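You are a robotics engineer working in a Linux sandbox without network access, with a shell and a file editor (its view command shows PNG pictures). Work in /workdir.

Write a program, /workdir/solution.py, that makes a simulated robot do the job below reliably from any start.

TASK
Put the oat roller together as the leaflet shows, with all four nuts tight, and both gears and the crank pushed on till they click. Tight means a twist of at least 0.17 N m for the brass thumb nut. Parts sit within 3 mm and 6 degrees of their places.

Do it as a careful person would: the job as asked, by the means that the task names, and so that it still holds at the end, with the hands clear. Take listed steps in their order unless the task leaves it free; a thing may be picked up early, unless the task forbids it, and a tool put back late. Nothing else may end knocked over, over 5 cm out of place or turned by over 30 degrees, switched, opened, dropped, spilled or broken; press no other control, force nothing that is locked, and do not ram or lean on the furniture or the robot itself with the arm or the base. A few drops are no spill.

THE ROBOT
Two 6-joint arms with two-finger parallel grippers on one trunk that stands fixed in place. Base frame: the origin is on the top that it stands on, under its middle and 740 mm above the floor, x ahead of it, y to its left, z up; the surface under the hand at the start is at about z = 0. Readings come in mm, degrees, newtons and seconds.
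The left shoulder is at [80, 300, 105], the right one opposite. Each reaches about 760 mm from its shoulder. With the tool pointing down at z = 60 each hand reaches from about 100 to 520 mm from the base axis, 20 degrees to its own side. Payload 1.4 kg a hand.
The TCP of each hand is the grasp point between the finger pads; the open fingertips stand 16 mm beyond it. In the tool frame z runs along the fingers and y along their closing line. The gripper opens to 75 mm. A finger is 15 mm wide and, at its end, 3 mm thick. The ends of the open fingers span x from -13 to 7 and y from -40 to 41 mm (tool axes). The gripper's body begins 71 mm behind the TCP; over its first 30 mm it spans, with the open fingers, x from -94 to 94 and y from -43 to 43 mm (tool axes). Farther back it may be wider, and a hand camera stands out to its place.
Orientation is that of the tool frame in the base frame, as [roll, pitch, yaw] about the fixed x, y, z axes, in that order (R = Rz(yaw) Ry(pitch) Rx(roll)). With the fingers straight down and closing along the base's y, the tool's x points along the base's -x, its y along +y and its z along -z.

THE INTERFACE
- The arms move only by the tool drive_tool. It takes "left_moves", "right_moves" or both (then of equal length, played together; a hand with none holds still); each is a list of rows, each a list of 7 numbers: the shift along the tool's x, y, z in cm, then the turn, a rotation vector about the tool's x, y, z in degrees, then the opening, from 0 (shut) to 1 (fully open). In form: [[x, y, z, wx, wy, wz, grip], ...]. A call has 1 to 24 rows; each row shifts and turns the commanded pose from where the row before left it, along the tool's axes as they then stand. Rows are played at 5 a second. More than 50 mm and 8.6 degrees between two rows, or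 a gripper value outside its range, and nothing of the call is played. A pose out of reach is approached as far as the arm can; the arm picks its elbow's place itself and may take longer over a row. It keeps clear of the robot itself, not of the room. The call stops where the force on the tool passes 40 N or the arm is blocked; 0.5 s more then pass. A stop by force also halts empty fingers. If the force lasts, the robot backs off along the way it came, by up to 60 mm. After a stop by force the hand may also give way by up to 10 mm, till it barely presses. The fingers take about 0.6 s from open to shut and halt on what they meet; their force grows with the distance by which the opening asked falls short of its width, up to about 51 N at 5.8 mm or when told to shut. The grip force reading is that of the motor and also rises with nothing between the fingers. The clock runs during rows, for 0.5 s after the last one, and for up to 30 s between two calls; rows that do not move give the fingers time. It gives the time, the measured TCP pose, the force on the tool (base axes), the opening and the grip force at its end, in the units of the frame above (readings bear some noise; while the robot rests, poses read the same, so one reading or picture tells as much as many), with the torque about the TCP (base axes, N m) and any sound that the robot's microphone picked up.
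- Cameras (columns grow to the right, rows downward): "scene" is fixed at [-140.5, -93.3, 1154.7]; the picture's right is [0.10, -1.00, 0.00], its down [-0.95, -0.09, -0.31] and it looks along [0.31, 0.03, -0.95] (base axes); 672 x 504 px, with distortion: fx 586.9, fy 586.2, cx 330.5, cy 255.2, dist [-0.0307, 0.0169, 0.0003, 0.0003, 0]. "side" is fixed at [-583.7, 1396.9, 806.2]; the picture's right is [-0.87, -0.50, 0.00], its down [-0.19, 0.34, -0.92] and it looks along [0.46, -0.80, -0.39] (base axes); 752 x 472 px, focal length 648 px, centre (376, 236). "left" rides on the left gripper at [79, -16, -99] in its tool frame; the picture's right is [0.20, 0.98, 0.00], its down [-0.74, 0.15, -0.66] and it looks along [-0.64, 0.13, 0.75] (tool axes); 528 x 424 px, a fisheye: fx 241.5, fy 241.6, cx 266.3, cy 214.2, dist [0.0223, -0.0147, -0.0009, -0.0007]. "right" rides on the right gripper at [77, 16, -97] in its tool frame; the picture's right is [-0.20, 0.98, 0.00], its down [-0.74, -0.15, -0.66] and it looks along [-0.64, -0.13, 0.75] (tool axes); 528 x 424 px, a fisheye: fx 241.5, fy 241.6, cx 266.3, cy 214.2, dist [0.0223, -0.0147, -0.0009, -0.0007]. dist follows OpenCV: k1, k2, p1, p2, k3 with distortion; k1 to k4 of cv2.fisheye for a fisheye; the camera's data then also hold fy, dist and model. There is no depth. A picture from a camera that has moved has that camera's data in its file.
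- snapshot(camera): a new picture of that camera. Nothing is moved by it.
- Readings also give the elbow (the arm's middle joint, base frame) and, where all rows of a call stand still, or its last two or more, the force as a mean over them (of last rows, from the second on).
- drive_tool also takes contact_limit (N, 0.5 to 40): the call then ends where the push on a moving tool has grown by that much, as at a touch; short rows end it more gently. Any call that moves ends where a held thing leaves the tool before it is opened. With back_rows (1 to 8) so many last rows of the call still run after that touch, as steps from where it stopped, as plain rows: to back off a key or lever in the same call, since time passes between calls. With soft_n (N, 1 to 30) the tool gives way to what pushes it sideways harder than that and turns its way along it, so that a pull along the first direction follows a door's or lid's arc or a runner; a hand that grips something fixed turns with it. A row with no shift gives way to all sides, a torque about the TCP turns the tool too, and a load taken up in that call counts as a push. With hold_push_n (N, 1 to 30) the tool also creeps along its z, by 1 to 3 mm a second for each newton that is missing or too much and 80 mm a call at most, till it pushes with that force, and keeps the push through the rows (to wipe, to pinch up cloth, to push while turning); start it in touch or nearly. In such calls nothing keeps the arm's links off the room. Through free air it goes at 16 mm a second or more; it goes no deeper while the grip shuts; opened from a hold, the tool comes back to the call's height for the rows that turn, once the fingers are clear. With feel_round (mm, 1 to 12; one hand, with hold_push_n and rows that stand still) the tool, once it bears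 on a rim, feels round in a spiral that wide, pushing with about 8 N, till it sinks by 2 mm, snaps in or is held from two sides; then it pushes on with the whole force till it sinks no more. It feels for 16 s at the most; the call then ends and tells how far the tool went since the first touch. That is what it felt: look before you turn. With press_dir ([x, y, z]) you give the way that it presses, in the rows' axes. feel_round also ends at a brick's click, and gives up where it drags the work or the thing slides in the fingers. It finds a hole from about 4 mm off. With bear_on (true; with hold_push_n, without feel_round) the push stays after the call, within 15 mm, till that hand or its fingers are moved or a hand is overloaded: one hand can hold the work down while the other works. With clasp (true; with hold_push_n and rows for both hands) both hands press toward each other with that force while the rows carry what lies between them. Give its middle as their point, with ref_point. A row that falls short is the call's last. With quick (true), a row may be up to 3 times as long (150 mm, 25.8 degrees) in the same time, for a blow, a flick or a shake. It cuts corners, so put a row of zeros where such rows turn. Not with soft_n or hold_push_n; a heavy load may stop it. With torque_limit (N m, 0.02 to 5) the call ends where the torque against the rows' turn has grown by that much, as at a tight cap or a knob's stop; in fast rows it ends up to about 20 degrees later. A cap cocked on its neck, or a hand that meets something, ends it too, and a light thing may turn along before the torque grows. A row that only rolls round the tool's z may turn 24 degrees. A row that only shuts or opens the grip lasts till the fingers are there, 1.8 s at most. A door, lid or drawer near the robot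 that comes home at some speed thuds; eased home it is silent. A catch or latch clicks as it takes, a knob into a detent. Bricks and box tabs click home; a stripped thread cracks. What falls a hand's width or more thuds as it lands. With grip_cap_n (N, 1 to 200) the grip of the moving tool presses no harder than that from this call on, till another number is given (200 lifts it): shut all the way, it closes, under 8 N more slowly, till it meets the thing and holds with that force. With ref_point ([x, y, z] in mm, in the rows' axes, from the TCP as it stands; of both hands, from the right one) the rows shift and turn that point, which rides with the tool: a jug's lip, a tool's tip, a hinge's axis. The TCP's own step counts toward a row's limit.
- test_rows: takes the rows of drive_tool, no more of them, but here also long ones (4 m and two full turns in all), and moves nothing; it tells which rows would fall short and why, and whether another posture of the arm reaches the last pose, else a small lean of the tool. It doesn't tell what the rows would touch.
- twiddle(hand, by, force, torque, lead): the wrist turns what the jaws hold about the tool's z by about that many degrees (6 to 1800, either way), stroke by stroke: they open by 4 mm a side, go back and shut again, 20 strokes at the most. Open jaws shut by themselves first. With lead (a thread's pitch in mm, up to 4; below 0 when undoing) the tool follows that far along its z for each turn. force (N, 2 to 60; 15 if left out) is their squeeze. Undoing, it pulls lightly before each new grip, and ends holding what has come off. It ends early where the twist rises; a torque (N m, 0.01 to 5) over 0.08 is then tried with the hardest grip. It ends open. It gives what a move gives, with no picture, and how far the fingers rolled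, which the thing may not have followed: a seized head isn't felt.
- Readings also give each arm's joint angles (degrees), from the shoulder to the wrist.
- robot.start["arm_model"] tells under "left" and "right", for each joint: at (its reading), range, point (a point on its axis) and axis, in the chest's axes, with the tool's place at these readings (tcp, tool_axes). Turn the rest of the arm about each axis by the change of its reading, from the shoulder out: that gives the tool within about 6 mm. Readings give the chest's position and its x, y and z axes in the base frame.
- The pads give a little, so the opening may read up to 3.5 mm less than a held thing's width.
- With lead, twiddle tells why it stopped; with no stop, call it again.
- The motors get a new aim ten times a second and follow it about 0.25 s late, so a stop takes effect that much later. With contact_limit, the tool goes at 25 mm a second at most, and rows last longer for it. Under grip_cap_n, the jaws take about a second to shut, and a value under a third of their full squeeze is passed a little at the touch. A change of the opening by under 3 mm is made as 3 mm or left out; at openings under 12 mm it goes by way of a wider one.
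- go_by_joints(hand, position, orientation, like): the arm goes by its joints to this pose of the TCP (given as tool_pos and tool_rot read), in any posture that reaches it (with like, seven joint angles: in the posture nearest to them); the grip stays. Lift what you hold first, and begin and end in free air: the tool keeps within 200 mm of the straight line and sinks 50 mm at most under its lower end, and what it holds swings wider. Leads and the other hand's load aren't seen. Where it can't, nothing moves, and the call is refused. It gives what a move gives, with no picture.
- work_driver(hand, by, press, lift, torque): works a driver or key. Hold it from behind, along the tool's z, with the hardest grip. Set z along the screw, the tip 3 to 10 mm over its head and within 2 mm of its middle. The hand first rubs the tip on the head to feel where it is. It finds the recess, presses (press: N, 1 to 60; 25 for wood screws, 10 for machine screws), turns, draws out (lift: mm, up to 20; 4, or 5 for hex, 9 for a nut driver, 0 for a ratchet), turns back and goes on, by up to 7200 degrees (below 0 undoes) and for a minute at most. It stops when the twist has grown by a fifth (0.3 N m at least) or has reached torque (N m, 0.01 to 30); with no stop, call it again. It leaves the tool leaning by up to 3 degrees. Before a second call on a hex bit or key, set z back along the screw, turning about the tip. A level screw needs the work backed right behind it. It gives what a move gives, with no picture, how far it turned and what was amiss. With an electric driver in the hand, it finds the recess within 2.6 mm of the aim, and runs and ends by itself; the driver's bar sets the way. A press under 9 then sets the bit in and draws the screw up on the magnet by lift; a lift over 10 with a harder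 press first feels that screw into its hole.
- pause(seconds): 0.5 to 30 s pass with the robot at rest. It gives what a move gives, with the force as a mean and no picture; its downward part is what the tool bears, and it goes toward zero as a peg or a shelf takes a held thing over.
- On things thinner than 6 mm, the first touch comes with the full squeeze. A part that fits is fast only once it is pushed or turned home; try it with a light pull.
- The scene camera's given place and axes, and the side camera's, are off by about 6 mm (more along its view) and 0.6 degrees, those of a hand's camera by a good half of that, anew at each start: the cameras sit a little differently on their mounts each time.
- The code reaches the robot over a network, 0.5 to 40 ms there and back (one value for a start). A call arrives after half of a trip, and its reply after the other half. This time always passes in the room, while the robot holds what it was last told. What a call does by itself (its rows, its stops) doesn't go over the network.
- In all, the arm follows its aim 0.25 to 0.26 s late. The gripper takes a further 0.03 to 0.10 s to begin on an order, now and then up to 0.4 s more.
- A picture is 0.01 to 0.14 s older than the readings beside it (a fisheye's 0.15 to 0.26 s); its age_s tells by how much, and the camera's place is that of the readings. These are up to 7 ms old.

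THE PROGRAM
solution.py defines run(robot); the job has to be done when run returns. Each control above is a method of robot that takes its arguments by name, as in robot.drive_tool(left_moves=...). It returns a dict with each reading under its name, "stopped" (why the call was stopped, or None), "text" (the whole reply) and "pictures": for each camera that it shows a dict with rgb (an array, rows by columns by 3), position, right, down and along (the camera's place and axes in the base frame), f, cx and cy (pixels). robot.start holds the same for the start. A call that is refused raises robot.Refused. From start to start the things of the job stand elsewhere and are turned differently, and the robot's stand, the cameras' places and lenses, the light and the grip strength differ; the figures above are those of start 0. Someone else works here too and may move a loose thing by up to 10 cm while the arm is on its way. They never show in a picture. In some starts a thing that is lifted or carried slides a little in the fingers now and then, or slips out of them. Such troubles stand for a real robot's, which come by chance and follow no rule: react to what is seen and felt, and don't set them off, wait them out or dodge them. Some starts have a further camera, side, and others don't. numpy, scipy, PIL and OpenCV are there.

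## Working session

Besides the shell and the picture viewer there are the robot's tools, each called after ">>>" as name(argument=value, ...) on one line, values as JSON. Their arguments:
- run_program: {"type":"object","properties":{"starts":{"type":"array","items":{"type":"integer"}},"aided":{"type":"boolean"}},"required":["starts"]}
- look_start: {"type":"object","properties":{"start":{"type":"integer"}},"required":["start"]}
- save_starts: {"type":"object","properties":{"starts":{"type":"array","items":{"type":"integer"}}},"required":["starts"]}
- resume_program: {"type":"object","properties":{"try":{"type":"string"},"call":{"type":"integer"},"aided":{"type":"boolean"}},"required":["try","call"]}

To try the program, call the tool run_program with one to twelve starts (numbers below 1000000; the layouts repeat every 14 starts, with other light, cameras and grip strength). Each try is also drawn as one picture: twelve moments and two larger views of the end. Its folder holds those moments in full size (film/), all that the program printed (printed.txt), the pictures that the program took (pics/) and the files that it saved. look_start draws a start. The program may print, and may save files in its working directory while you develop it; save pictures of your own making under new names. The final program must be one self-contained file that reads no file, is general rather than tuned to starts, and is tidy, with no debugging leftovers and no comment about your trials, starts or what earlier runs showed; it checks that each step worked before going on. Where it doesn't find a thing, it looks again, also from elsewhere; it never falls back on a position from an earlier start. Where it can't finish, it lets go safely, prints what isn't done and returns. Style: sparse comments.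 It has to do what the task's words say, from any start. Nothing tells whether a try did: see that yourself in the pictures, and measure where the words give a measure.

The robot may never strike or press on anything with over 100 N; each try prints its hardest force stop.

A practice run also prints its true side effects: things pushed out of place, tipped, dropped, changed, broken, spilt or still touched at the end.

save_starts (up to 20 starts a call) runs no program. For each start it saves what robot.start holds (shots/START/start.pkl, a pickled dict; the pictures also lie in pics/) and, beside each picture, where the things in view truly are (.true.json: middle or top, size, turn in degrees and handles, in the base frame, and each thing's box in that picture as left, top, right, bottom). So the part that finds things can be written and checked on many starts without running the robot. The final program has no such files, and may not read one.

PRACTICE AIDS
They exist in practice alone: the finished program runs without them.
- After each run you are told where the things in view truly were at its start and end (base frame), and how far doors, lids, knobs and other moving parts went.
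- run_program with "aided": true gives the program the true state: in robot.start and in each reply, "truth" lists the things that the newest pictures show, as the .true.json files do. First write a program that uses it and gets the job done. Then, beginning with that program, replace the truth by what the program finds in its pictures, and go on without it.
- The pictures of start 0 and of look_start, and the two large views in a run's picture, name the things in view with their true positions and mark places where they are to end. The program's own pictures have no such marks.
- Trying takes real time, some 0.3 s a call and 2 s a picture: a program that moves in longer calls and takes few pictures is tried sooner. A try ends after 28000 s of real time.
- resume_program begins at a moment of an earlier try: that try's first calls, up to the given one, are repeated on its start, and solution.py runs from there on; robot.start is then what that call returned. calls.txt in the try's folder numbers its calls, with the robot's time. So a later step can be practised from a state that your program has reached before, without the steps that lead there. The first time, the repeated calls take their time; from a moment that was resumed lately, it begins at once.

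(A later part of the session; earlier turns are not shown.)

```bash
cd /workdir && cat src/d_parts.py src/e_world.py
```

```text
# ---------------------------------------------------------------- the kit
# Kit frame: origin under the middle of the base, x along the rollers toward the gears, y toward the back stop.

PLATE, FRAME_TOP, BAR_TOP, STUD_TOP, SHAFT_Z = 20.0, 102.0, 112.0, 124.0, 96.5
STUD_X, STUD_Y, ROLLER_Y = 39.0, 42.0, 16.0
STUDS = [(a * STUD_X, b * STUD_Y) for a in (-1, 1) for b in (-1, 1)]
CRADLE_SEATS = ((-30, 25.5), (30, 25.5))


def add_walls(s, lo, hi, wall, paint):
    def ring(x, y, z):
        return [(-x, -y, z), (x, -y, z), (x, y, z), (-x, y, z)]
    loops = [(ring(x, y, z), ring(x - wall, y - wall, z)) for x, y, z in (lo, hi)]
    for k in range(4):
        s.loft(*[[out[k - 1], out[k], inner[k], inner[k - 1]] for out, inner in loops], paint)


def add_roller(s, kind, at=(0, 0)):
    fluted = kind == 'fluted roller'
    s.rod(0, -30, 30, 15.5, 'steel' if fluted else 'dark', at).rod(0, -46, -30, 4.9, 'steel', at)
    s.rod(0, 30, 72 if fluted else 48, 4.9, 'steel', at)
    if not fluted:
        s.rod(0, 48, 58.5, 4, 'steel', at)


@lru_cache(None)
def shape_of(kind, stock=()):
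    s = Shape(1.5 if kind in ('nut', 'white gear', 'brass gear') else 2.5)
    if kind == 'base':
        s.box((-85, 85), (-72, 72), (0, PLATE), 'dark').box((-26, 26), (59.5, 66), (PLATE, 30), 'dark')
        for at in STUDS:
            s.rod(2, PLATE, STUD_TOP, 2.9, 'steel', at)
    elif kind == 'frame':
        s.box((-7.9, 7.9), (-54, 54), (0, 71.5), 'green').box((7.9, 22), (-54, 54), (0, 6), 'green')
        s.prism(0, -7.9, 7.9, [(-10.5, 71.5), (10.5, 71.5), (10.5, 80), (8.5, 82), (-8.5, 82), (-10.5, 80)], 'green')
        s.loft(*[[(x, -46, 6), (x, 46, 6), (x, 3, 58), (x, -3, 58)] for x in (7.9, 10.6)], 'green', False)
        for a in (-1, 1):
            s.prism(0, -7.9, 7.9, [(a * 21.5, 71.5), (a * 54, 71.5), (a * 54, 82), (a * 23.5, 82), (a * 21.5, 80)], 'green')
            s.hole(2, 82, 3.9, (0, a * STUD_Y))
    elif kind == 'bar':
        s.box((-8, 8), (-54, 54), (0, 9.8), 'steel').rod(2, 9.8, 21, 2.3, 'steel')
        s.hole(2, 9.8, 3.8, (0, -STUD_Y)).hole(2, 9.8, 3.8, (0, STUD_Y))
    elif kind == 'nut':
        s.rod(2, 4, 15, 11.75, 'brass').hole(2, 15, 3.1)
    elif kind == 'white gear':
        s.rod(2, 0, 12, 17.6, 'white').hole(2, 12, 3.8).hole(2, 0, 3.8)
    elif kind == 'brass gear':
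        s.rod(2, 0, 12, 14.2, 'brass').hole(2, 12, 5).hole(2, 0, 5)
    elif kind in ROLLERS:
        add_roller(s, kind)
    elif kind == 'crank':
        s.rod(0, 0, 17, 10.8, 'green').hole(0, 0, 5).box((11.2, 17), (-6.5, 6.5), (-55, 0), 'green')
        s.rod(0, 11.2, 17, 6.5, 'green', (0, -55)).rod(0, 21, 58, 11, 'wood', (0, -55), rims=(False, False))
        s.rod(0, 58, 61, 11, 'wood', (0, -55), 8, rims=(False, True))
    elif kind == 'hopper':
        levels = [(30, 20.6, 0), (30, 20.6, 26), (54, 46, 66), (54, 46, 76)]
        for lo, hi in zip(levels, levels[1:]):
            add_walls(s, lo, hi, 3, 'white')
        for a in (-1, 1):
            s.box((a * 30, a * 47), (-20, 20), (0, 4.5), 'white').hole(2, 4.5, 3.6, (a * STUD_X, 0))
    elif kind == 'lid':
        s.box((-56, 56), (-48, 48), (6, 10.8), 'red').box((-49, 49), (-41, 41), (0, 6), 'red').rod(2, 15, 33, 12.5, 'red')
    elif kind == 'box':
        add_walls(s, (29, 58.4, 0), (29, 58.4, 40), 4.4, 'wood')
        s.box((-25, 25), (-55, 55), (0, 4), 'wood').rod(1, -77.5, -62.5, 9.4, 'red', (22, 0))
        s.rod(1, -62.5, -58.4, 5.5, 'red', (22, 0))
    elif kind == 'cradle':
        s.box((-50, 50), (-48, 48), (0, 4), 'wood')
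        for x in ((-44, -34), (34, 44)):
            s.box(x, (-48, 48), (4, 20.5), 'wood')
            for y in ((-48, -37.4), (-22.6, 22.6), (37.4, 48)):
                s.box(x, y, (20.5, 29.5), 'wood')
        for roller, at in zip(stock, CRADLE_SEATS):
            add_roller(s, roller, at)
    elif kind == 'leaflet':
        s.step = 12
        s.prism(1, -213, 213, [(0, 0), (263, 152), (0, 152)], 'steel')
    return s.done()


ROUND = ('nut', 'white gear', 'brass gear')
ROLLERS = ('fluted roller', 'black roller')
COUNT = {'base': 1, 'leaflet': 1, 'lid': 1, 'hopper': 1, 'frame': 2, 'cradle': 1, 'fluted roller': 1, 'black roller': 1,
         'box': 1, 'crank': 1, 'bar': 2, 'white gear': 1, 'brass gear': 1, 'nut': 4}
WEIGHT = {'frame': 4.0, 'bar': 1.3, 'fluted roller': 3.5, 'black roller': 3.5, 'hopper': 0.8, 'lid': 0.8,
          'box': 0.6, 'crank': 0.6}


# ---------------------------------------------------------------- the hand (tool frame)

FINGER = [(15.4, 5.5, -5, 0, 3.1, 3.1), (0, 5.7, -18.4, 0, 5.4, 5), (-30.6, 6.5, -46, 2, 14.5, 4), (-60, 6.1, -80, 3.6, 28, 15)]
FINGER_BULK = [(16, 7, -7, 0, 3.2, 3.2), (0, 7, -21, 0, 5.8, 5.8), (-31, 7.5, -49, 0, 15, 12), (-71, 8, -94, 0, 32, 30)]


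def camera_mount(sign):
    R = np.array([[-sign * 0.2029, -0.7385, -0.6430], [0.9792, -sign * 0.1531, -sign * 0.1331], [0, -0.6566, 0.7542]])
    u, _, vt = np.linalg.svd(R)
    return pose(u @ vt, (79.0, sign * 16.4, -99.5))


def add_fingers(s, sections, opening):
    for side in (-1, 1):
        loops = [[(x, side * (opening / 2 + y), z) for x, y in ((front, inner), (front, outer), (back, rear), (back, inner))]
                 for z, front, back, inner, outer, rear in sections]
        for a, b in zip(loops, loops[1:]):
            s.loft(a, b, 'dark', False)
            s.marks += [s._along(p, q) for p, q in zip(a, b)]
        s.marks += [s._along(loops[0][k], loops[0][k - 1]) for k in range(4)]
    s.lines = s.marks[:1]


@lru_cache(64)
def finger_shape(opening):
    s = Shape(1.5)
    add_fingers(s, FINGER, opening)
    return s.done()


@lru_cache(256)
def hand_shape(opening, sign=None):
    """The room that the hand takes; with sign, that arm's camera is included."""
    s = Shape(12)
    add_fingers(s, FINGER_BULK, opening)
    half = max(45, opening / 2 + 32)
    s.box((-94, 8), (-half, half), (-84, -62), 'dark').box((-88, 0), (-48, 48), (-100, -84), 'dark')
    s.rod(2, -200, -100, 33, 'dark', (-44, 0))
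    if sign:
        y = sign * 16.4
        s.box((60, 99), (y - 17, y + 17), (-120, -82), 'dark').box((-20, 70), sorted((-sign * 8, y + sign * 7)), (-124, -96), 'dark')
    return s.done()


# ---------------------------------------------------------------- what is known: one Kalman filter for arms, cameras and things

def spread(turn_deg, shift_mm):
    return np.r_[np.radians(np.broadcast_to(turn_deg, 3)), np.broadcast_to(shift_mm, 3)].astype(float)


class Thing:
    """A rigid thing; rel is its pose on its parent (a hand, another thing, or the table if None)."""

    def __init__(self, world, kind):
        self.kind, self.shape = kind, shape_of(kind)
        self.at = world.add(np.ones(6))
        self.rel, self.parent = np.eye(4), None
        self.fitted, self.lost, self.match = False, True, None

    @property
    def pose(self):
        return self.rel if self.parent is None else self.parent.pose @ self.rel

    @property
    def middle(self):
        return apply(self.pose, self.shape.middle)

    def jacobian(self, size):
        J = np.zeros((6, size)) if self.parent is None else adjoint(inv(self.rel)) @ self.parent.jacobian(size)
        J[:, self.at] += np.eye(6)
        return J

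    def save(self):
        return self.rel

    def correct(self, saved, dx):
        self.rel = nudge(saved, dx[self.at])


class Track:
    """The edges of one shape that a picture should show."""

    def __init__(self, view, shape, Z, blockers, thing=None):
        self.view, self.thing, self.shape = view, thing, shape
        eye = inv(Z)[:3, 3]
        P = self.shape.edges(eye)
        Pc = apply(Z, P)
        shown = np.flatnonzero(view.inside(Pc, view.lens.project(Pc)))
        for shape, B, swell in [(self.shape, Z, -0.25)] + blockers:
            if len(shown):
                I = inv(B)
                shown = shown[~shape.hides(I[:3, 3], apply(I, Pc[shown]), swell)]
        self.shown = shown
        self.slop = np.zeros(6)
        if len(shown):
            self.lay(Z)

    def lay(self, Z):
        self.Z = Z
        self.P = self.shape.edges(inv(Z)[:3, 3])[self.shown]
        self.uv, self.n, g, length = self.view.trace(apply(Z, self.P), self.shape.along[self.shown] @ Z[:3, :3].T)
        g = g @ Z[:3, :3]
        self.J = np.c_[np.cross(self.P, g), g]
        self.share = np.minimum(length * self.shape.step / 3, 1)

    def measure(self, Z, reach):
        self.lay(Z)
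        self.offset, self.strength = self.view.peaks(self.uv, self.n, reach)

    def normal_equations(self, change, blur):
        offset, w = associate(self.offset, self.strength, self.J @ change, blur)
        self.hit = w * (np.abs(offset - self.J @ change) < 1.0)
        w = w * self.share / (0.3 + 0.4 * blur * blur)
        return self.J.T @ (self.J * w[:, None]), self.J.T @ (w * offset)

    @property
    def quality(self):
        return float(np.minimum(self.hit * 1.6, 1) @ self.share / self.share.sum())

    def slide(self, limit, rng):
        """A sample of the edge points: pixels, doubled normal angles, and how the pixels move with the pose."""
        i = rng.permutation(len(self.P))[:limit]
        J = np.stack([self.view.lens.project(apply(nudge(self.Z, e), self.P[i])) - self.uv[i] for e in np.eye(6) * 1e-3], -1)
        n = self.n[i]
        return self.uv[i], np.c_[n[:, 0] ** 2 - n[:, 1] ** 2, 2 * n[:, 0] * n[:, 1]] * self.share[i, None], J * 1e3


class FingerTrack(Track):
    """The outline of the dark fingers against whatever lies behind them."""

    def __init__(self, view, hand, Z):
        self.view, self.thing, self.shape = view, hand, finger_shape(round(hand.opening, 1))
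        self.shown, self.slop = np.arange(len(self.shape.point)), np.zeros(6)
        self.lay(Z)
        eye, d = inv(Z)[:3, 3], unit(self.J[:, 3:])
        a, b = (self.shape.hides(eye, eye + (self.P + k * d - eye) * 3, 0) for k in (0.7, -0.7))
        self.shown = np.flatnonzero((a != b) & (self.uv[:, 1] < 270))
        self.outward = np.where(a, -1, 1)[self.shown, None, None]
        self.lay(Z)

    def measure(self, Z, reach):
        super().measure(Z, reach)
        n, grey = self.n[:, None], self.view.soft.mean(2)
        inner, outer = (lookup(grey, self.uv[:, None] + self.offset[..., None] * n + k * self.outward * n) for k in (-2, 2))
        self.strength = self.strength * (outer > 1.3 * inner)


def root(S):
    values, vectors = np.linalg.eigh(S)
    return vectors * np.sqrt(np.maximum(values, 0))


def search(parts, rng, count=3000, starts=5):
    """Of unit-normal draws g, the one that best lays edge pixels uv + J g on the edges seen: (score, g)."""
    def score(G, blur):
        total = sum(np.einsum('mni,ni->m', lookup(view.field(blur), uv + (G @ J.reshape(-1, size).T).reshape(len(G), -1, 2)), angle)
                    for view, uv, angle, J in parts)
        return total / weight - 0.003 * np.sum(G * G, 1)

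    J = np.concatenate([p[3] for p in parts])
    size, weight = J.shape[2], sum(np.abs(p[2]).sum() for p in parts)
    metric = np.einsum('nij,nik->jk', J, J) / len(J)
    G = rng.normal(size=(count, size)) * 1.3
    G = G[np.argsort(-score(G, 2.5))[:200]]
    found = []
    while len(G) and len(found) < starts:
        g = G[0]
        G = G[np.einsum('mj,jk,mk->m', G - g, metric, G - g) > 9]
        for pixels, blur in ((2.0, 2.5), (1.2, 1.2), (0.8, 1.2), (0.5, 1.2)):
            tries = g + rng.normal(size=(25 * size, size)) @ root(inv(metric / pixels ** 2 + 4 * np.eye(size))).T
            tries[0] = g
            scores = score(tries, blur)
            g = tries[scores.argmax()]
        found.append((scores.max(), g))
    return max(found, key=lambda f: f[0])


class World:
    MODEL_ERROR = spread(0.12, 0.15)

    def __init__(self):
        self.P = np.zeros((0, 0))
        self.hands, self.eyes = [], []
        self.things = [Thing(self, kind) for kind, count in COUNT.items() for _ in range(count)]
        self.rng = np.random.default_rng(1)

    def add(self, sd):
        start = len(self.P)
        self.P = block_diag(self.P, np.diag(np.square(sd)))
        return slice(start, len(self.P))

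    def of(self, *kinds):
        return [t for t in self.things if t.kind in kinds]

    @property
    def known(self):
        return [t for t in self.things if not t.lost]

    def put(self, thing, rel, parent, sd, axes=None):
        """Sets a thing's pose anew; sd is along the axes of the pose `axes` (given in the thing's frame)."""
        thing.rel, thing.parent, thing.lost = rel, parent, False
        self.P[thing.at, :] = self.P[:, thing.at] = 0
        self.loosen(thing, sd, axes)

    def loosen(self, thing, sd, axes=None):
        A = np.eye(6) if axes is None else adjoint(axes)
        self.P[thing.at, thing.at] += A @ np.diag(np.square(sd)) @ A.T

    def hand_over(self, thing, parent):
        """Lets a thing ride on another parent from now on."""
        J, T = thing.jacobian(len(self.P)), thing.pose
        thing.parent, thing.rel = parent, T if parent is None else inv(parent.pose) @ T
        if parent is not None:
            J = J - adjoint(inv(thing.rel)) @ parent.jacobian(len(self.P))
        self.P[thing.at, :] = J @ self.P
        self.P[:, thing.at] = self.P @ J.T

    def pin(self, thing, rel, sd, axes=None):
        """Takes in that a thing must be at rel on its parent, to within sd."""
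        A = np.eye(6) if axes is None else adjoint(axes)
        S = self.P[thing.at, thing.at] + A @ np.diag(np.square(sd)) @ A.T
        gain = self.P[:, thing.at] @ inv(S)
        self.correct([(x, x.save()) for x in self.things + self.eyes], gain @ twist_of(inv(thing.rel) @ rel))
        self.P -= gain @ S @ gain.T

    def put_on_table(self, thing, T, mm, deg):
        deg = 0.01 if thing.kind in ROUND and abs(T[2, 2]) > 0.9 else deg
        self.put(thing, T, None, spread((0.05, 0.05, deg), (mm, mm, 0.08)), pose(T[:3, :3].T, thing.shape.middle))

    def blockers(self, eye, skip):
        I = inv(eye.camera)
        out = [(t.shape, I @ t.pose, 0.6) for t in self.known if t is not skip]
        return out + [(hand_shape(round(h.opening)), I @ h.pose, 0.5 if h is eye else 12) for h in self.hands]

    def tracks(self, view, eye, things):
        I = inv(eye.camera)
        out = []
        for t in things:
            if not t.lost and t.kind != 'leaflet' and np.linalg.norm(apply(I, t.middle)) < eye.sight:
                track = Track(view, t.shape, I @ t.pose, self.blockers(eye, t), t)
                if len(track.shown) > 10 and track.share.sum() > 8:
                    out.append(track)
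        return out

    def linearise(self, eye, tracks):
        size, I = len(self.P), inv(eye.camera)
        Jc = eye.camera_jacobian(size)
        Zs = [I @ t.thing.pose for t in tracks]
        return Zs, np.vstack([t.thing.jacobian(size) - adjoint(inv(Z)) @ Jc for t, Z in zip(tracks, Zs)])

    def solve(self, eye, tracks, state, schedule):
        """Iterated update; state holds the saved estimate and the correction so far."""
        saved, dx = state
        R = block_diag(*[adjoint(shift(*t.shape.middle)) @ np.diag(self.MODEL_ERROR ** 2)
                         @ adjoint(shift(*t.shape.middle)).T for t in tracks])
        for reach, blur in schedule:
            Zs, A = self.linearise(eye, tracks)
            S = A @ self.P @ A.T + R
            for t, Z in zip(tracks, Zs):
                t.measure(nudge(Z, t.slop), reach)
            y = y0 = A @ dx + np.concatenate([t.slop for t in tracks])
            for _ in range(3):
                H, b = zip(*[t.normal_equations(d, blur) for t, d in zip(tracks, (y - y0).reshape(-1, 6))])
                H = block_diag(*H)
                gain = inv(np.eye(len(S)) + H @ S)
                u = gain @ (np.concatenate(b) + H @ y0)
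                y = S @ u
            dx[:] = self.P @ A.T @ u
            for t, slop in zip(tracks, (R @ u).reshape(-1, 6)):
                t.slop = slop
            self.correct(saved, dx)
        B = self.P @ A.T
        return B @ gain @ H @ B.T

    def correct(self, saved, dx):
        for item, value in saved:
            item.correct(value, dx)

    def seek(self, view, eye, tracks, state, P):
        """A coarse search over what the covariance P leaves open; True if that was more than a pixel or two."""
        A = self.linearise(eye, tracks)[1]
        parts = [t.slide(max(25, 300 // len(tracks)), self.rng) for t in tracks]
        L = root(P)
        J = np.concatenate([p[2] @ a for p, a in zip(parts, np.split(A @ L, len(tracks)))])
        _, sizes, ways = np.linalg.svd(J.reshape(-1, len(L)) / np.sqrt(len(J)), full_matrices=False)
        if sizes[0] < 1.3:
            return False
        ways = ways[:6].T
        _, g = search([(view, np.vstack([p[0] for p in parts]), np.vstack([p[1] for p in parts]), J @ ways)], self.rng)
        state[1][:] += L @ ways @ g
        self.correct(*state)
        return True

    def observe(self, eye, view, things=None, fingers=False):
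        """Updates everything from one picture; each thing's match says how well it showed (None: not in view)."""
        things = self.things if things is None else things
        state = [(x, x.save()) for x in self.things + self.eyes], np.zeros(len(self.P))
        own = np.zeros(len(self.P), bool)
        for t in self.things:
            t.match, own[t.at] = None, True
        tracks = self.tracks(view, eye, things)
        fixed = [t for t in tracks if t.thing.parent is not eye]
        if fixed:
            P = self.P - self.P[:, own] @ np.linalg.solve(self.P[np.ix_(own, own)] + 1e-10 * np.eye(own.sum()), self.P[own])
            if self.seek(view, eye, fixed, state, P if eye.settled else self.P):
                tracks = self.tracks(view, eye, things)
        sought = False
        for t in tracks:
            at, P = t.thing.at, np.zeros_like(self.P)
            P[at, at] = self.P[at, at]
            if eye.settled or t.thing.parent is eye:
                sought |= self.seek(view, eye, [t], state, P)
        if sought:
            tracks = self.tracks(view, eye, things)
        extra = [FingerTrack(view, eye, inv(eye.camera) @ eye.pose)] if fingers else []
        if not tracks + extra:
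            return []
        wide = [(12, 6), (9, 4), (7, 3)] if not eye.settled else []
        self.solve(eye, tracks + extra, state, wide + [(5, 2), (4, 1.3), (3, 0.9)])
        for t in tracks:
            t.thing.match = t.quality
        good = [t for t in tracks if t.quality > 0.38] + [t for t in extra if t.quality > 0.5]
        if good:
            self.P -= self.solve(eye, good, state, [(3, 0.9), (3, 0.7)])
            self.P = (self.P + self.P.T) / 2
        else:
            self.correct(state[0], 0 * state[1])
        return tracks + extra


class FixedEye:
    sight, q = 3000.0, None

    def __init__(self, world, pic):
        self.camera, self.settled = camera_pose(pic), False
        self.at = world.add(spread(0.6, (5, 5, 12)))
        world.eyes.append(self)

    def camera_at(self, q):
        return self.camera

    def camera_jacobian(self, size):
        J = np.zeros((6, size))
        J[:, self.at] = np.eye(6)
        return J

    def save(self):
        return self.camera

    def correct(self, saved, dx):
        self.camera = nudge(saved, dx[self.at])


class ArmModel:
    """Where an arm truly is for given readings: the errors of its mount, its joints and its camera."""
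    CAMERA, STAND, ZERO, SAG, GAIN, PLAY = (slice(6 * i, 6 * i + 6) for i in range(6))
    PLAY_SD = np.array([0.05, 0.05, 0.05, 0.1, 0.1, 0.1])
    MID = np.array([0, 10, 100, 60, 90, 0])
    MASSES = ((1, (0, 0, 132), 12), (2, (-50, 0, 120), 10), (3, (-40, 0, 50), 4.5), (4, (0, 0, 30), 4), (5, (14, 0, 71), 6))

    def __init__(self, world, side):
        self.world, self.side, self.chain = world, side, Chain(side)
        self.mount = camera_mount(self.chain.sign)
        self.error = np.zeros(36)
        self.at = world.add(np.r_[spread(0.3, (2, 2, 5)), spread((0.8, 0.8, 0.01), (8, 8, 4)), 1, 1, 1, 3, 3, 3,
                                  0, 0.08, 0.08, 0.5, 0.7, 0.7, np.full(6, 0.3), self.PLAY_SD])
        self.q = self.seen_at = self.MID
        self.opening, self.load, self.looks = 75.0, 0.0, 0
        world.hands.append(self)
        world.eyes.append(self)

    @property
    def settled(self):
        return self.looks > 1

    def torques(self, q):
        F = self.chain.frames(q)
        masses = [(k, apply(F[k], p), w) for k, p, w in self.MASSES + ((5, TCP_FROM_WRIST, self.load),)]
        out = []
        for j, a in enumerate(self.chain.axes(F)):
            m = sum(w * (p - F[j][..., :3, 3]) for k, p, w in masses if k >= j) / 1000
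            out.append(m[..., 0] * a[..., 1] - m[..., 1] * a[..., 0])
        return np.stack(out, -1)

    def stand(self, e):
        foot = shift(*self.chain.foot[:2])
        return nudge(foot, e[self.STAND]) @ inv(foot)

    def joint_error(self, q, e, torques):
        return e[self.ZERO] + e[self.SAG] * torques + e[self.GAIN] * (q - self.MID) / 100 + e[self.PLAY]

    def links(self, q):
        F = self.chain.frames(q + self.joint_error(q, self.error, self.torques(q)))
        return [self.stand(self.error) @ f for f in F]

    def tool_at(self, q):
        return self.links(q)[-1] @ shift(*TCP_FROM_WRIST)

    def joints_for(self, T, exact=True):
        """The readings at which the tool is truly at T, and their least margin to a limit."""
        true, margin = self.chain.inverse(inv(self.stand(self.error)) @ T)
        q = true - self.joint_error(true, self.error, 0)
        q = true - self.joint_error(q, self.error, self.torques(q) if exact else np.array([0, 6, 5, 0.3, 0, 0]))
        inner = np.minimum(q - Q_LOW, Q_HIGH - q).min(-1)
        return q, np.where(true[..., 2] < STRAIGHT + 0.01, margin, np.minimum(inner, np.minimum(q[..., 2], true[..., 2]) - STRAIGHT - 8))

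    @property
    def pose(self):
        key = self.q.tobytes() + self.error.tobytes() + bytes([int(10 * self.load)])
        if self.__dict__.get('key') != key:
            self.key, self.tool, self.slopes = key, self.tool_at(self.q), None
        return self.tool

    @property
    def camera(self):
        return self.pose @ nudge(self.mount, self.error[self.CAMERA])

    def camera_at(self, q):
        return self.tool_at(q) @ nudge(self.mount, self.error[self.CAMERA])

    @property
    def sight(self):
        return max(520.0, 1.7 * self.camera[2, 3])

    def jacobian(self, size):
        I = inv(self.pose)
        if self.slopes is None:
            torques = self.torques(self.q)
            true, stand = self.q + self.joint_error(self.q, self.error, torques), self.stand(self.error)
            D = I @ stand @ self.chain.forward(true + 1e-3 * np.eye(6))
            J = np.stack([D[:, 2, 1], D[:, 0, 2], D[:, 1, 0], *D[:, :3, 3].T]) * 1e3
            foot = adjoint(I @ stand @ shift(*self.chain.foot[:2]))
            self.slopes = np.hstack([np.zeros((6, 6)), foot, J, J * torques, J * (self.q - self.MID) / 100, J])
        out = np.zeros((6, size))
        out[:, self.at] = self.slopes
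        return out

    def camera_jacobian(self, size):
        J = adjoint(inv(self.camera) @ self.pose) @ self.jacobian(size)
        J[:, self.at.start:self.at.start + 6] += np.eye(6)
        return J

    def forget_play(self, keep):
        at, P = slice(self.at.stop - 6, self.at.stop), self.world.P
        self.error[self.PLAY] *= keep
        P[at, :] *= keep
        P[:, at] *= keep
        P[at, at] += np.diag(self.PLAY_SD ** 2 * (1 - keep * keep))

    def save(self):
        return self.error.copy()

    def correct(self, saved, dx):
        self.error = saved + dx[self.at]
```

```bash
cd /workdir && cat src/g_plan.py src/h_find.py
```

```text
# ---------------------------------------------------------------- keeping clear

def beads(a, b, radius, count):
    return np.c_[np.linspace(a, b, count), np.full(count, radius)]


LINK_BALLS = ((1, beads((0, 0, 130), (0, 0, 225), 38, 3)), (2, beads((0, 0, 0), (-50, 0, 10), 52, 2)),
              (2, beads((-60, 0, 50), (-60, 0, 245), 38, 6)), (3, beads((0, 0, 0), (0, 0, 74), 42, 3)),
              (3, beads((-55, 0, 74), (-55, 0, 74), 42, 1)))
FIXED_BALLS = np.vstack([beads((0, 0, 5), (0, 0, 25), 48, 2), beads((0, 0, 65), (0, 0, 65), 38, 1),
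                         beads((0, 0, 75), (-165, 0, 600), 28, 22), beads((-70, 0, 560), (-110, 0, 780), 80, 4)]
                        + [beads((60, y, 10), (75, y, 110), 52, 4) for y in (-300, 300)])
FOOT_PLATES = np.array([(x, s * y, 4) for s in (-1, 1) for x in range(22, 103, 8) for y in range(200, 401, 8)], float)


def arm_balls(arm, q, hand=True):
    """Centres (..., n, 3) and radii (n) of the spheres round an arm and what it holds."""
    F = arm.links(q)
    sets = [(F[k], balls) for k, balls in LINK_BALLS]
    if hand:
        tool = F[5] @ shift(*TCP_FROM_WRIST)
        sets.append((tool, hand_shape(5 * int(np.ceil(arm.grip / 5)), arm.chain.sign).balls))
        sets += [(tool @ t.rel, t.shape.balls) for t in arm.world.things if t.parent is arm]
    return np.concatenate([apply(T, b[:, :3]) for T, b in sets], -2), np.concatenate([b[:, 3] for _, b in sets])


class Room:
    """Everything that one arm must keep clear of. `extra` holds (shape, pose) pairs that are not there yet."""

    def __init__(self, arm, skip=(), extra=(), alone=False, slack=0.0):
        self.arm, self.slack, world = arm, slack, arm.world
        solids = [(t.shape, t.pose) for t in world.things if t not in skip and not t.lost and t.parent is not arm]
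        P = np.vstack([FOOT_PLATES] + [apply(T, shape.skin[0]) for shape, T in solids + list(extra)])
        self.points = P[P[:, 2] > 2]
        self.tree = cKDTree(self.points)
        others = [] if alone else [np.column_stack(arm_balls(h, h.q)) for h in world.hands if h is not arm]
        self.balls = np.vstack([FIXED_BALLS] + [b + [0, 0, 0, 12] for b in others])
        self.walls = [inv(t.pose)[0] - [0, 0, 0, 230] for t in world.of('leaflet') if not t.lost]

    def ball_gaps(self, q, hand=True):
        C, r = arm_balls(self.arm, q, hand)
        d = np.minimum(self.tree.query(C, distance_upper_bound=75)[0], C[..., 2])
        for wall in self.walls:
            d = np.minimum(d, -(C @ wall[:3] + wall[3]))
        flat = C.reshape(-1, 3)
        near = self.balls[cKDTree(flat).query(self.balls[:, :3])[0] < self.balls[:, 3] + 75]
        if len(near):
            d = np.minimum(d, (cdist(flat, near[:, :3]) - near[:, 3]).min(1).reshape(d.shape))
        for k in range(4):
            d[..., 13:] = np.minimum(d[..., 13:], np.linalg.norm(C[..., 13:, :] - C[..., k, None, :], axis=-1) - r[k] - 8)
        return np.minimum(d - r, 20)

    def hand_gap(self, T, opening):
        """The least room (mm) round the hand at T; its body counts as nearer than its fingers."""
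        shape, I = hand_shape(round(opening), self.arm.chain.sign), inv(T)
        extra = np.where(np.arange(len(shape.solids)) < 6, 0.0, 4.0)
        corners = apply(T, shape.hull)
        gaps = [corners[:, 2].min() - 4 * (shape.hull[corners[:, 2].argmin(), 2] < -20), 12.0]
        P = apply(I, self.points[np.all((self.points > corners.min(0) - 14) & (self.points < corners.max(0) + 14), 1)])
        P = P[np.all((P > shape.hull.min(0) - 14) & (P < shape.hull.max(0) + 14), 1)]
        if len(P):
            gaps.append((shape.depth(P) - extra).min())
        own = np.column_stack(arm_balls(self.arm, self.arm.joints_for(T, False)[0], False))[:4]
        balls, covers = np.vstack([self.balls, own]), shape.balls
        gaps.append((cdist(apply(I, balls[:, :3]), covers[:, :3]) - balls[:, 3:] - covers[:, 3]).min())
        gaps += [-(corners @ wall[:3] + wall[3]).max() for wall in self.walls]
        return min(gaps)

    def crowding(self, poses, opening):
        """A cost for passing through these tool poses; infinite if something is in the way."""
        room, least = 12.0, 1 - self.slack
        for T in poses:
            room = min(room, self.hand_gap(T, opening))
            if room < least:
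                return np.inf
        room = min(room, self.ball_gaps(self.arm.joints_for(poses, False)[0], False).min())
        return 4 / (max(room, 1) + 1) - 0.3 + max(1 - room, 0) if room >= least else np.inf

    def best(self, paths, costs, opening, patience=60):
        """Of some paths (n, k, 4, 4) of the tool, the cheapest one that can be followed: (cost, index)."""
        costs = costs + strain(self.arm, paths, self.slack).max(1)
        found = (np.inf, None)
        for i in np.argsort(costs)[:patience]:
            if costs[i] >= found[0] - 0.1:
                break
            cost = costs[i] + self.crowding(paths[i], opening)
            if cost < found[0]:
                found = (cost, i)
        return found

    def raised(self, q, lift, pull):
        """The posture q with the wrist lifted and drawn toward a middle distance."""
        foot = self.arm.chain.foot
        w = self.arm.chain.frames(q)[3][:3, 3] - foot
        r = w[0] * np.cos(np.radians(q[0])) + w[1] * np.sin(np.radians(self.arm.chain.sign * q[0])) - 20
        w = np.array([r + pull * (210 - r), w[2] + lift])
        d, fore = np.clip(np.linalg.norm(w), 150, 505), np.hypot(*FORE)
        elbow = np.arccos((d * d - UPPER ** 2 - fore ** 2) / (2 * UPPER * fore))
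        shoulder = np.degrees(np.arctan2(*w) - np.arctan2(fore * np.sin(elbow), UPPER + fore * np.cos(elbow)))
        elbow = np.degrees(elbow) + STRAIGHT
        return np.clip([q[0], shoulder, elbow, q[1:4].sum() - shoulder - elbow, q[4], q[5]], Q_LOW + 4, Q_HIGH - 4)

    def route(self, a, b):
        """Joint waypoints from a to b that keep clear, or None."""
        ends = self.ball_gaps(np.array([a, b]))
        places = arm_balls(self.arm, np.array([a, b]))[0]

        def shortfall(Q, margin):
            C = arm_balls(self.arm, Q)[0]
            need = [gaps - 2 + 0.2 * np.maximum(np.linalg.norm(C - c, axis=-1) - 45, 0) for gaps, c in zip(ends, places)]
            return np.max(np.minimum(np.minimum(*need), margin) - self.ball_gaps(Q))

        def clear(p, q, margin):
            key = frozenset((p.tobytes(), q.tobytes())), margin
            if key not in tried:
                Q = np.linspace(p, q, int(span(p, q) / 14) + 2)
                tried[key] = all(shortfall(part, margin) <= 0 for part in (Q[2::5], Q) if len(part))
            return tried[key]

        def span(p, q):
            return np.abs(p - q) @ [6.5, 6, 5, 3.5, 2.5, 1.8]

        def length(way):
            return sum(map(span, way, way[1:]))

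        def exits(q, margin):
            T = self.arm.chain.forward(q)
            asides = [T @ shift(z=-50)] + [moved(T, rz(a)[:3, :3] @ (45, 0, 15)) for a in range(0, 360, 45)]
            steps = [[q, p] for p, room in zip(*self.arm.chain.inverse(np.array(asides))) if room > 2]
            found = []
            for way in [[q]] + steps:
                if len(found) < 10 and clear(q, way[-1], margin):
                    lifted = [self.raised(way[-1], lift, pull) for lift in (40, 90, 150, 230) for pull in (0, 0.35, 1)]
                    found += [way] + [way + [p] for p in lifted if clear(way[-1], p, margin)]
            return found

        tried, rng = {}, np.random.default_rng(0)
        for margin in (16, 6):
            if clear(a, b, margin):
                return np.array([a, b])
            ups = exits(a, margin), exits(b, margin)
            if not all(ups):
                continue
            ways = sorted((p + q[::-1] for p, q in product(*ups)), key=length)
            for way in ways[:60] + ways[60::3]:
                if all(clear(p, q, margin) for p, q in zip(way, way[1:])):
                    return np.array(way)
            for _ in range(150):
                p, q = (up[rng.integers(len(up))] for up in ups)
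                between = p[-1] + rng.random(6) * (q[-1] - p[-1]) + rng.normal(size=6) * [8, 0, 0, 25, 25, 25]
                between = self.raised(between, rng.uniform(0, 150), rng.random())
                if clear(p[-1], between, margin) and clear(q[-1], between, margin):
                    return np.array(p + [between] + q[::-1])
        return None


def strain(arm, poses, slack=0.0):
    """A cost for tool poses near the joints' limits; infinite beyond them."""
    margin = arm.joints_for(poses, False)[1]
    return np.where(margin > 3 - slack, 8 / np.maximum(margin, 2.5), np.inf)


# ---------------------------------------------------------------- ways to hold things

class Grip:
    def __init__(self, tool, centre, width, cost):
        self.tool, self.centre, self.width, self.cost = tool, np.array(centre, float), width, cost

    def opening(self, spare):
        return max(self.width + 2 * spare, 13)


def grips(centre, closing, width, leans, depth, cost=0.0, flips=(0, 180)):
    """Grips from above (along the thing's -z), the contact `depth` beyond the TCP."""
    anchor = pose(np.array([np.cross(closing, (0, 0, -1)), closing, (0, 0, -1)]).T, centre)
    return [Grip(anchor @ rz(flip) @ ry(lean) @ shift(z=-depth), centre, width, cost + (lean / 55) ** 2)
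            for flip in flips for lean in leans]


@lru_cache(None)
def grips_of(kind):
    X, Y, leans = (1, 0, 0), (0, 1, 0), (-55, -47, -40, -30, -15, 0, 15, 30, 45)
    out = []
    if kind == 'frame':
        for y, z in ((-38, 68), (-26, 66), (0, 71), (26, 66), (38, 68)):
            out += grips((0, y, z), X, 15.8, leans, 7.5, abs(y) / 30)
    elif kind == 'box':
        out = grips((0, -70.5, 22), X, 18.8, leans, 7) + grips((0, -74.5, 23), X, 18.8, leans, 9, 0.5)
    elif kind in ROLLERS:
        for x, (depth, cost) in product((-8, 0, 8), ((8, 0), (12.5, 0.6))):
            out += grips((x, 0, 0), Y, 31, leans, depth, cost + abs(x) / 30)
        out += grips((0, 0, 12), X, 60, (-15, 0, 15), 12, 0.8) + grips((0, 0, 13.5), X, 60, (-45, -38, -28, 28), 13.5, 1.0)
    elif kind == 'bar':
        for az in range(0, 180, 15):
            out += grips((0, 0, 16.5), rz(az)[:3, 0], 4.8, (-15, 0, 15), 11.8, 0, (0,))
            out += grips((0, 0, 18), rz(az)[:3, 0], 4.8, (-45, -38, -28, 28), 13, 0.2, (0,))
    elif kind == 'nut':
        out = grips((0, 0, 9.5), X, 23.5, leans[3:-1], 10, 0, (0,)) + grips((0, 0, 11), X, 23.5, leans, 13, 0.3, (0,))
    elif kind in ROUND:
        width = 35 if kind == 'white gear' else 27.5
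        out = grips((0, 0, 7.5), X, width, leans[3:-1], 12, 0, (0,)) + grips((0, 0, 9), X, width, leans, 13.5, 0.3, (0,))
    elif kind == 'crank':
        lying = [grips((14, -z, 0), X, 6, leans, 10, z / 50) for z in (24, 32)] + [grips((40, -55, 0), Y, 22, leans, 9, 1)]
        for g, side in product(sum(lying, []), (90, -90)):
            turned = rx(90) if side > 0 else rx(90) @ ry(180) @ shift(-2 * g.centre[0])
            out.append(Grip(turned @ g.tool, apply(turned, g.centre), g.width, g.cost))
    elif kind == 'hopper':
        for k in (-20, 0, 20):
            out += grips((k, 44.5, 71.5), Y, 3, leans, 11.5, abs(k) / 30) + grips((52.5, k, 71.5), X, 3, leans, 11.5, 0.2 + abs(k) / 30)
    elif kind == 'lid':
        for az in range(0, 180, 15):
            out += grips((0, 0, 24), rz(az)[:3, 0], 25, leans, 8, 0, (0,))
    elif kind == 'base':
        for at, az in product(STUDS, range(0, 360, 30)):
            out += grips((*at, 100), rz(az)[:3, 0], 5.8, (-60, -45, -30, -15, 0), 2, 0, (0,))
    own = shape_of(kind).skin[0]
    return [g for g in out if hand_shape(round(g.width + 1.6)).depth(apply(inv(g.tool), own)).min() > 0.1]


@lru_cache(None)
def symmetries(kind):
    if kind in ROLLERS:
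        return rx(np.arange(0, 360, 10.0))
    return rz(np.arange(0, 360, 15.0 if kind in ROUND else 180.0 if kind in ('bar', 'hopper', 'lid') else 360.0))


# ---------------------------------------------------------------- finding things

# Brightness, red over green and green over blue (logarithms, against the table), and how busy the picture is there.
TONES = np.array([
    [(0.0, 0.0, 0.0, 0.14), (0.08, 0.025, 0.047, 0.11)], [(-1.06, -0.05, -0.1, 0.3), (0.39, 0.11, 0.18, 0.2)],
    [(-0.79, -0.15, 0.14, 0.38), (0.37, 0.14, 0.13, 0.1)], [(-0.73, 0.48, 0.28, 0.36), (0.28, 0.24, 0.27, 0.16)],
    [(-0.25, 0.12, 0.42, 0.44), (0.24, 0.08, 0.42, 0.06)], [(-0.01, -0.07, -0.1, 0.39), (0.2, 0.06, 0.11, 0.07)],
    [(-0.15, -0.05, -0.08, 0.41), (0.23, 0.08, 0.13, 0.07)], [(-0.28, 0.12, 0.23, 0.42), (0.27, 0.08, 0.21, 0.08)]], np.float32)
LEVELS = np.array([0, 12, 21, 38, 58, 79, 130, 200, 263])
CELL = 5
EVERYWHERE = ((-400, -1100), (1200, 1100))


class Shot:
    """A picture kept for searching, with the robot masked out."""

    def __init__(self, world, eye, pic):
        self.world, self.eye, self.q, self.view = world, eye, eye.q, View(pic)
        lens, I = self.view.lens, inv(eye.camera)
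        rays = lens.rays(np.mgrid[1.5:lens.h:4, 1.5:lens.w:4][::-1].transpose(1, 2, 0))
        balls = [FIXED_BALLS, np.c_[FOOT_PLATES[::3], np.full(len(FOOT_PLATES[::3]), 10)]]
        balls += [np.column_stack(arm_balls(h, h.q, h is not eye)) + [0, 0, 0, 6 if h.settled else 18] for h in world.hands]
        balls = np.vstack(balls)
        C = apply(I, balls[:, :3])
        far = np.linalg.norm(C, axis=1)
        seen = far > balls[:, 3] + (70 if eye in world.hands else 0)
        self.robot = (rays @ C[seen].T > np.sqrt(far ** 2 - np.minimum(balls[:, 3], far) ** 2)[seen]).any(-1)
        self.view.free = self.full_size(~self.robot)
        if eye in world.hands:
            M = inv(eye.pose) @ eye.camera
            self.robot |= hand_shape(round(eye.opening)).hides(M[:3, 3], apply(M, 400 * rays.reshape(-1, 3)), 2).reshape(rays.shape[:2])
        self.robot |= rays[..., 2] < 0.47

    def full_size(self, mask):
        return cv2.resize(mask.astype(np.uint8), self.view.rgb.shape[1::-1], interpolation=cv2.INTER_NEAREST)

    def refresh(self):
        """Takes up the latest camera estimate, and masks the things that are known."""
        self.camera = self.eye.camera_at(self.q)
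        self.view.free = self.full_size(~self.robot)
        for thing in self.world.known:
            self.cover(thing)

    def cover(self, thing):
        for corners in thing.shape.corners:
            P = corners if len(corners) > 8 else (corners + np.linspace(0, 0.5, 5)[:, None, None, None] * (corners[:, None] - corners))
            P = apply(inv(self.camera) @ thing.pose, P.reshape(-1, 3))
            P = P[unit(P)[:, 2] > 0.2]
            if len(P):
                cv2.fillConvexPoly(self.view.free, cv2.convexHull(np.round(self.view.lens.project(P)).astype(np.int32)), 0)

    def sharpness(self, P):
        """How much the picture can tell about these points (0 to 1), and their pixels."""
        Pc = apply(inv(self.camera), P)
        uv = self.view.lens.project(Pc)
        fine = np.minimum(1.5 * self.view.lens.fx / np.linalg.norm(Pc, axis=-1), 1) ** 2
        return fine * self.view.inside(Pc, uv), uv

    @cached_property
    def paints(self):
        """How well each pixel agrees with each paint (0 to 1)."""
        corners = np.array([t.middle[:2] for t in self.world.known] + [(-60, 0), (200, 0), (60, 200), (60, -200)])
        table = np.c_[self.world.rng.dirichlet(np.full(len(corners), 0.2), 3000) @ corners, np.zeros(3000)]
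        weight, uv = self.sharpness(table)
        tone = np.log(self.view.soft + 6) @ np.array([[0.5, 1, 0], [0.5, -1, 1], [0, 0, -1]], np.float32)
        if np.count_nonzero(weight) < 30:
            return None
        plain = np.median(lookup(tone, uv[weight > 0]), 0)
        tone -= plain
        busy = cv2.GaussianBlur(np.linalg.norm(self.view.field(0), axis=2), (0, 0), 3)
        light, red, yellow = tone.transpose(2, 0, 1)
        bare = np.float32((busy < 0.25) & (light > -0.75) & (yellow > -0.08 - 0.3 * np.minimum(light, 0)) & (red < 0.1 - 0.12 * light))
        local = cv2.GaussianBlur(bare[..., None] * tone, (0, 0), 16) / (cv2.GaussianBlur(bare, (0, 0), 16)[..., None] + 0.03)
        tone = np.dstack([tone - local, busy])
        odds = np.dstack([np.prod(1 + ((tone - mean) / sd) ** 2 / 5, 2) ** -1.5 / np.sqrt(sd.prod()) for mean, sd in TONES])
        return np.uint8(255 * odds / odds.max(2, keepdims=True))


class Guise:
    """One way in which a kind of thing can lie, with sample points (x, y, level, paint) of how it looks from above."""

    def __init__(self, kind, rest=np.eye(4), stock=()):
        self.shape, self.stock = shape_of(kind, stock), stock
        rest = shift(*-apply(rest, self.shape.middle)[:2]) @ rest
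        self.rest = shift(z=-apply(rest, self.shape.hull)[:, 2].min()) @ rest
        P, paint = self.shape.skin
        top = np.random.default_rng(0).permutation(len(P))[:1500]
        top = top[~self.shape.hides(apply(inv(self.rest), (0, 0, 5000)), P[top], -0.4)]
        P, paint = apply(self.rest, P[top]), paint[top]
        level = np.abs(P[:, 2:] - LEVELS).argmin(1)
        near = np.flatnonzero(np.abs(P[:, 2] - LEVELS[level]) < 8)
        shares = np.sqrt(np.bincount(paint[near]))
        near = np.concatenate([near[paint[near] == k][:int(60 * share / shares.sum())] for k, share in enumerate(shares)])
        self.inner, self.level, self.paint = P[near, :2], level[near], paint[near]
        flat = apply(self.rest, self.shape.hull)[:, :2]
        sides, ways = ConvexHull(flat).equations, unit(rz(np.arange(-30, 330, 30.0))[:, :2, 0] * np.ptp(flat, axis=0))
        reach = ((11 - sides[:, 2]) / np.maximum(ways @ sides[:, :2].T, 1e-6)).min(1)
        self.outer = (ways * reach[:, None]).reshape(4, 3, 2)
        self.outer_level = level[cKDTree(P[:, :2]).query(self.outer)[1]]
        self.radius = np.linalg.norm(flat, axis=1).max()
        upright = self.rest[2, 2] > 0.99
        span = 1 if kind in ROUND and upright else 180 if upright and kind in ('base', 'bar', 'hopper', 'lid') else 360
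        self.yaws = np.linspace(0, span, int(span / np.clip(800 / self.radius, 6, 15)) or 1, endpoint=False)


@lru_cache(None)
def guises(kind):
    if kind == 'cradle':
        return [Guise(kind, stock=stock) for stock in (ROLLERS, ROLLERS[::-1])]
    return [Guise(kind, rx(a)) for a in (90, -90)] if kind == 'crank' else [Guise(kind)]


class Chart:
    """The paints seen at each place and height over a part of the table, pooled over some shots."""

    def __init__(self, world, shots, area):
        self.world = world
        for shot in shots:
            shot.refresh()
        self.shots = [shot for shot in shots if shot.paints is not None]
        self.x, self.y = (np.arange(lo, hi, CELL, np.float32) for lo, hi in zip(*area))
        self.paints = np.zeros((len(LEVELS), len(PAINTS), len(self.x), len(self.y)), np.float32)
        for paints, z in zip(self.paints, LEVELS):
            P = np.dstack([*np.meshgrid(self.x, self.y, indexing='ij'), np.full(paints.shape[1:], z, np.float32)])
            total = np.full(P.shape[:2], 0.04, np.float32)
            for shot in self.shots:
                weight, uv = shot.sharpness(P)
                for k in (0, 4):
                    paints[k:k + 4] += cv2.remap(shot.paints[..., k:k + 4], np.float32(uv), None, cv2.INTER_LINEAR).transpose(2, 0, 1) * np.float32(weight)
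                total += weight
            paints /= 255 * total

    def colour_fit(self, guise):
        """For each yaw and place, how well the thing's paints show there, with bare table on all four sides."""
        def mean(maps, points, yaw):
            total = np.zeros_like(maps[0])
            for image, (i, j) in zip(maps, np.round(points @ rz(yaw)[:2, :2].T / CELL).astype(int)):
                h, w = max(len(self.x) - abs(i), 0), max(len(self.y) - abs(j), 0)
                total[max(-i, 0):, max(-j, 0):][:h, :w] += image[max(i, 0):, max(j, 0):][:h, :w]
            return total / len(points)

        P = self.paints
        around = np.maximum(P[:, 0], 0.7 * P[:, -1]) * (1 - 0.7 * P[:, np.bincount(guise.paint).argmax()])
        around += 0.5 * np.maximum(1 - 2 * P.max(1), 0) + 0.05
        around = np.maximum(around, around[0])
        inner = [P[level, paint] for level, paint in zip(guise.level, guise.paint)]
        sides = [([around[level] for level in levels], points) for levels, points in zip(guise.outer_level, guise.outer)]
        return np.array([mean(inner, guise.inner, yaw) * np.prod([mean(*side, yaw) for side in sides], 0) ** 0.25 for yaw in guise.yaws])

    def candidates(self, guise, count):
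        """Likely poses by colour alone, as (score, pose)."""
        x, y = self.x[:, None], self.y
        scores = self.colour_fit(guise)
        if guise.shape is shape_of('leaflet', ()):
            facing = np.radians(guise.yaws)[:, None, None]
            scores *= x * np.cos(facing) + y * np.sin(facing) > 250
        else:
            scores *= (np.hypot(x - 60, np.abs(y) - 300) < 880) & (x > -250)
        best, found = scores.max(0), []
        for thing in self.world.known:
            for x, y, z, r in np.c_[apply(thing.pose, thing.shape.balls[:, :3]), thing.shape.balls[:, 3]]:
                cv2.circle(best, (int((y - self.y[0]) / CELL), int((x - self.x[0]) / CELL)), int(r / CELL), 0, -1)
        for _ in range(count):
            i, j = np.unravel_index(best.argmax(), best.shape)
            if best[i, j] < 0.2:
                break
            cv2.circle(best, (int(j), int(i)), int(guise.radius / CELL) + 1, 0, -1)
            n = int(guise.radius / CELL / 3)
            i, j = max(i - n, 0), max(j - n, 0)
            near = scores[:, i:i + 2 * n + 1, j:j + 2 * n + 1]
            by_yaw = near.max((1, 2))
            peaks = (by_yaw >= np.roll(by_yaw, 1)) & (by_yaw >= np.roll(by_yaw, -1)) & (by_yaw > 0.75 * by_yaw.max())
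            for k in sorted(np.flatnonzero(peaks), key=lambda k: -by_yaw[k])[:4]:
                a, b = np.unravel_index(near[k].argmax(), near[k].shape)
                found.append((by_yaw[k], shift(self.x[i + a], self.y[j + b]) @ rz(guise.yaws[k]) @ guise.rest))
        return found

    def tracks(self, shape, T, count):
        """A shape's edges in the shots that show it best, each with a weight."""
        worth = np.array([shot.sharpness(apply(T, shape.point[::8]))[0].mean() for shot in self.shots])
        found = [(Track(self.shots[k].view, shape, inv(self.shots[k].camera) @ T, []), worth[k]) for k in np.argsort(-worth)[:count]]
        return [(track, weight) for track, weight in found if len(track.shown) > 15]

    def edge_fit(self, guise, T):
        """Slides and turns a pose onto the edges seen: (score, pose)."""
        score, free = 0.0, np.eye(6)[:, 2:5] * [0.1 * (len(guise.yaws) > 1), *[2.5 + guise.radius / 16] * 2]
        for scale in (1, 0.4):
            flat, tracks = pose(T[:3, :3].T, guise.shape.middle), self.tracks(guise.shape, T, 4)
            if not tracks:
                return 0.0, T
            parts = [(track.view, *track.slide(90, self.world.rng), weight) for track, weight in tracks]
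            score, g = search([(view, uv, angle * weight, J @ adjoint(flat) @ free * scale) for view, uv, angle, J, weight in parts],
                              self.world.rng, 400, 2)
            T = nudge(T @ flat, free * scale @ g) @ inv(flat)
            if score < 0.15:
                break
        return score, T

    def match(self, shape, T, only=None):
        """The share of a shape's edges (or of `only` some) that the shots show just where they belong."""
        slack = adjoint(shift(*shape.middle)) @ np.diag(spread(0.3, 1.2) ** 2) @ adjoint(shift(*shape.middle)).T
        hits, total = 0.0, 0.03
        for track, weight in self.tracks(shape, T, 6):
            track.measure(track.Z, 3)
            change = np.zeros(6)
            for blur in (1.3, 0.9, 0.7, 0.6):
                H, b = track.normal_equations(change, blur)
                change = np.linalg.solve(H + inv(slack), b)
            share = track.share * (1 if only is None else only[track.shown])
            weight *= min(share.sum() / 12, 1)
            hits, total = hits + weight * np.minimum(track.hit * 1.6, 1) @ share / (share.sum() + 1e-6), total + weight
        return hits / total

    def crowded(self, guise, T):
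        P = apply(T, guise.shape.skin[0][::5])
        near = [t for t in self.world.known if np.linalg.norm(t.middle - P.mean(0)) < t.shape.radius + guise.shape.radius]
        return any(np.mean(t.shape.depth(apply(inv(t.pose), P)).min(1) < -1) > 0.03 for t in near)

    def take(self, thing, guise, T):
        self.world.put_on_table(thing, T, 2, 2)
        for kind, at in zip(guise.stock, CRADLE_SEATS):
            self.world.put(self.world.of(kind)[0], T @ shift(0, *at), None, spread((0.01, 0.3, 1.5), (3, 2, 0.3)))
        for shot, member in product(self.shots, [thing, *self.world.of(*guise.stock)]):
            shot.cover(member)

    def ranked(self, kind, count):
        found = []
        for guise in guises(kind):
            for colour, T in self.candidates(guise, count + 2):
                edges, T = self.edge_fit(guise, T)
                match = self.match(guise.shape, T) if edges > 0.15 else 0
                found.append((0.4 * colour + edges + 0.6 * match, guise, T))
                self.tried(kind, colour, edges, match, T)  #D
        return sorted(found, key=lambda f: -f[0])

    def find(self, things, least):
        """Places those of the things that show clearly, large ones first."""
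        for kind in COUNT:
            wanted = [t for t in things if t.kind == kind and t.lost and kind not in ROLLERS]
            for score, guise, T in self.ranked(kind, len(wanted) + 4 * (kind == 'brass gear')) if wanted else []:
                if wanted and score > least and not self.crowded(guise, T):
                    self.take(wanted.pop(), guise, T)
```

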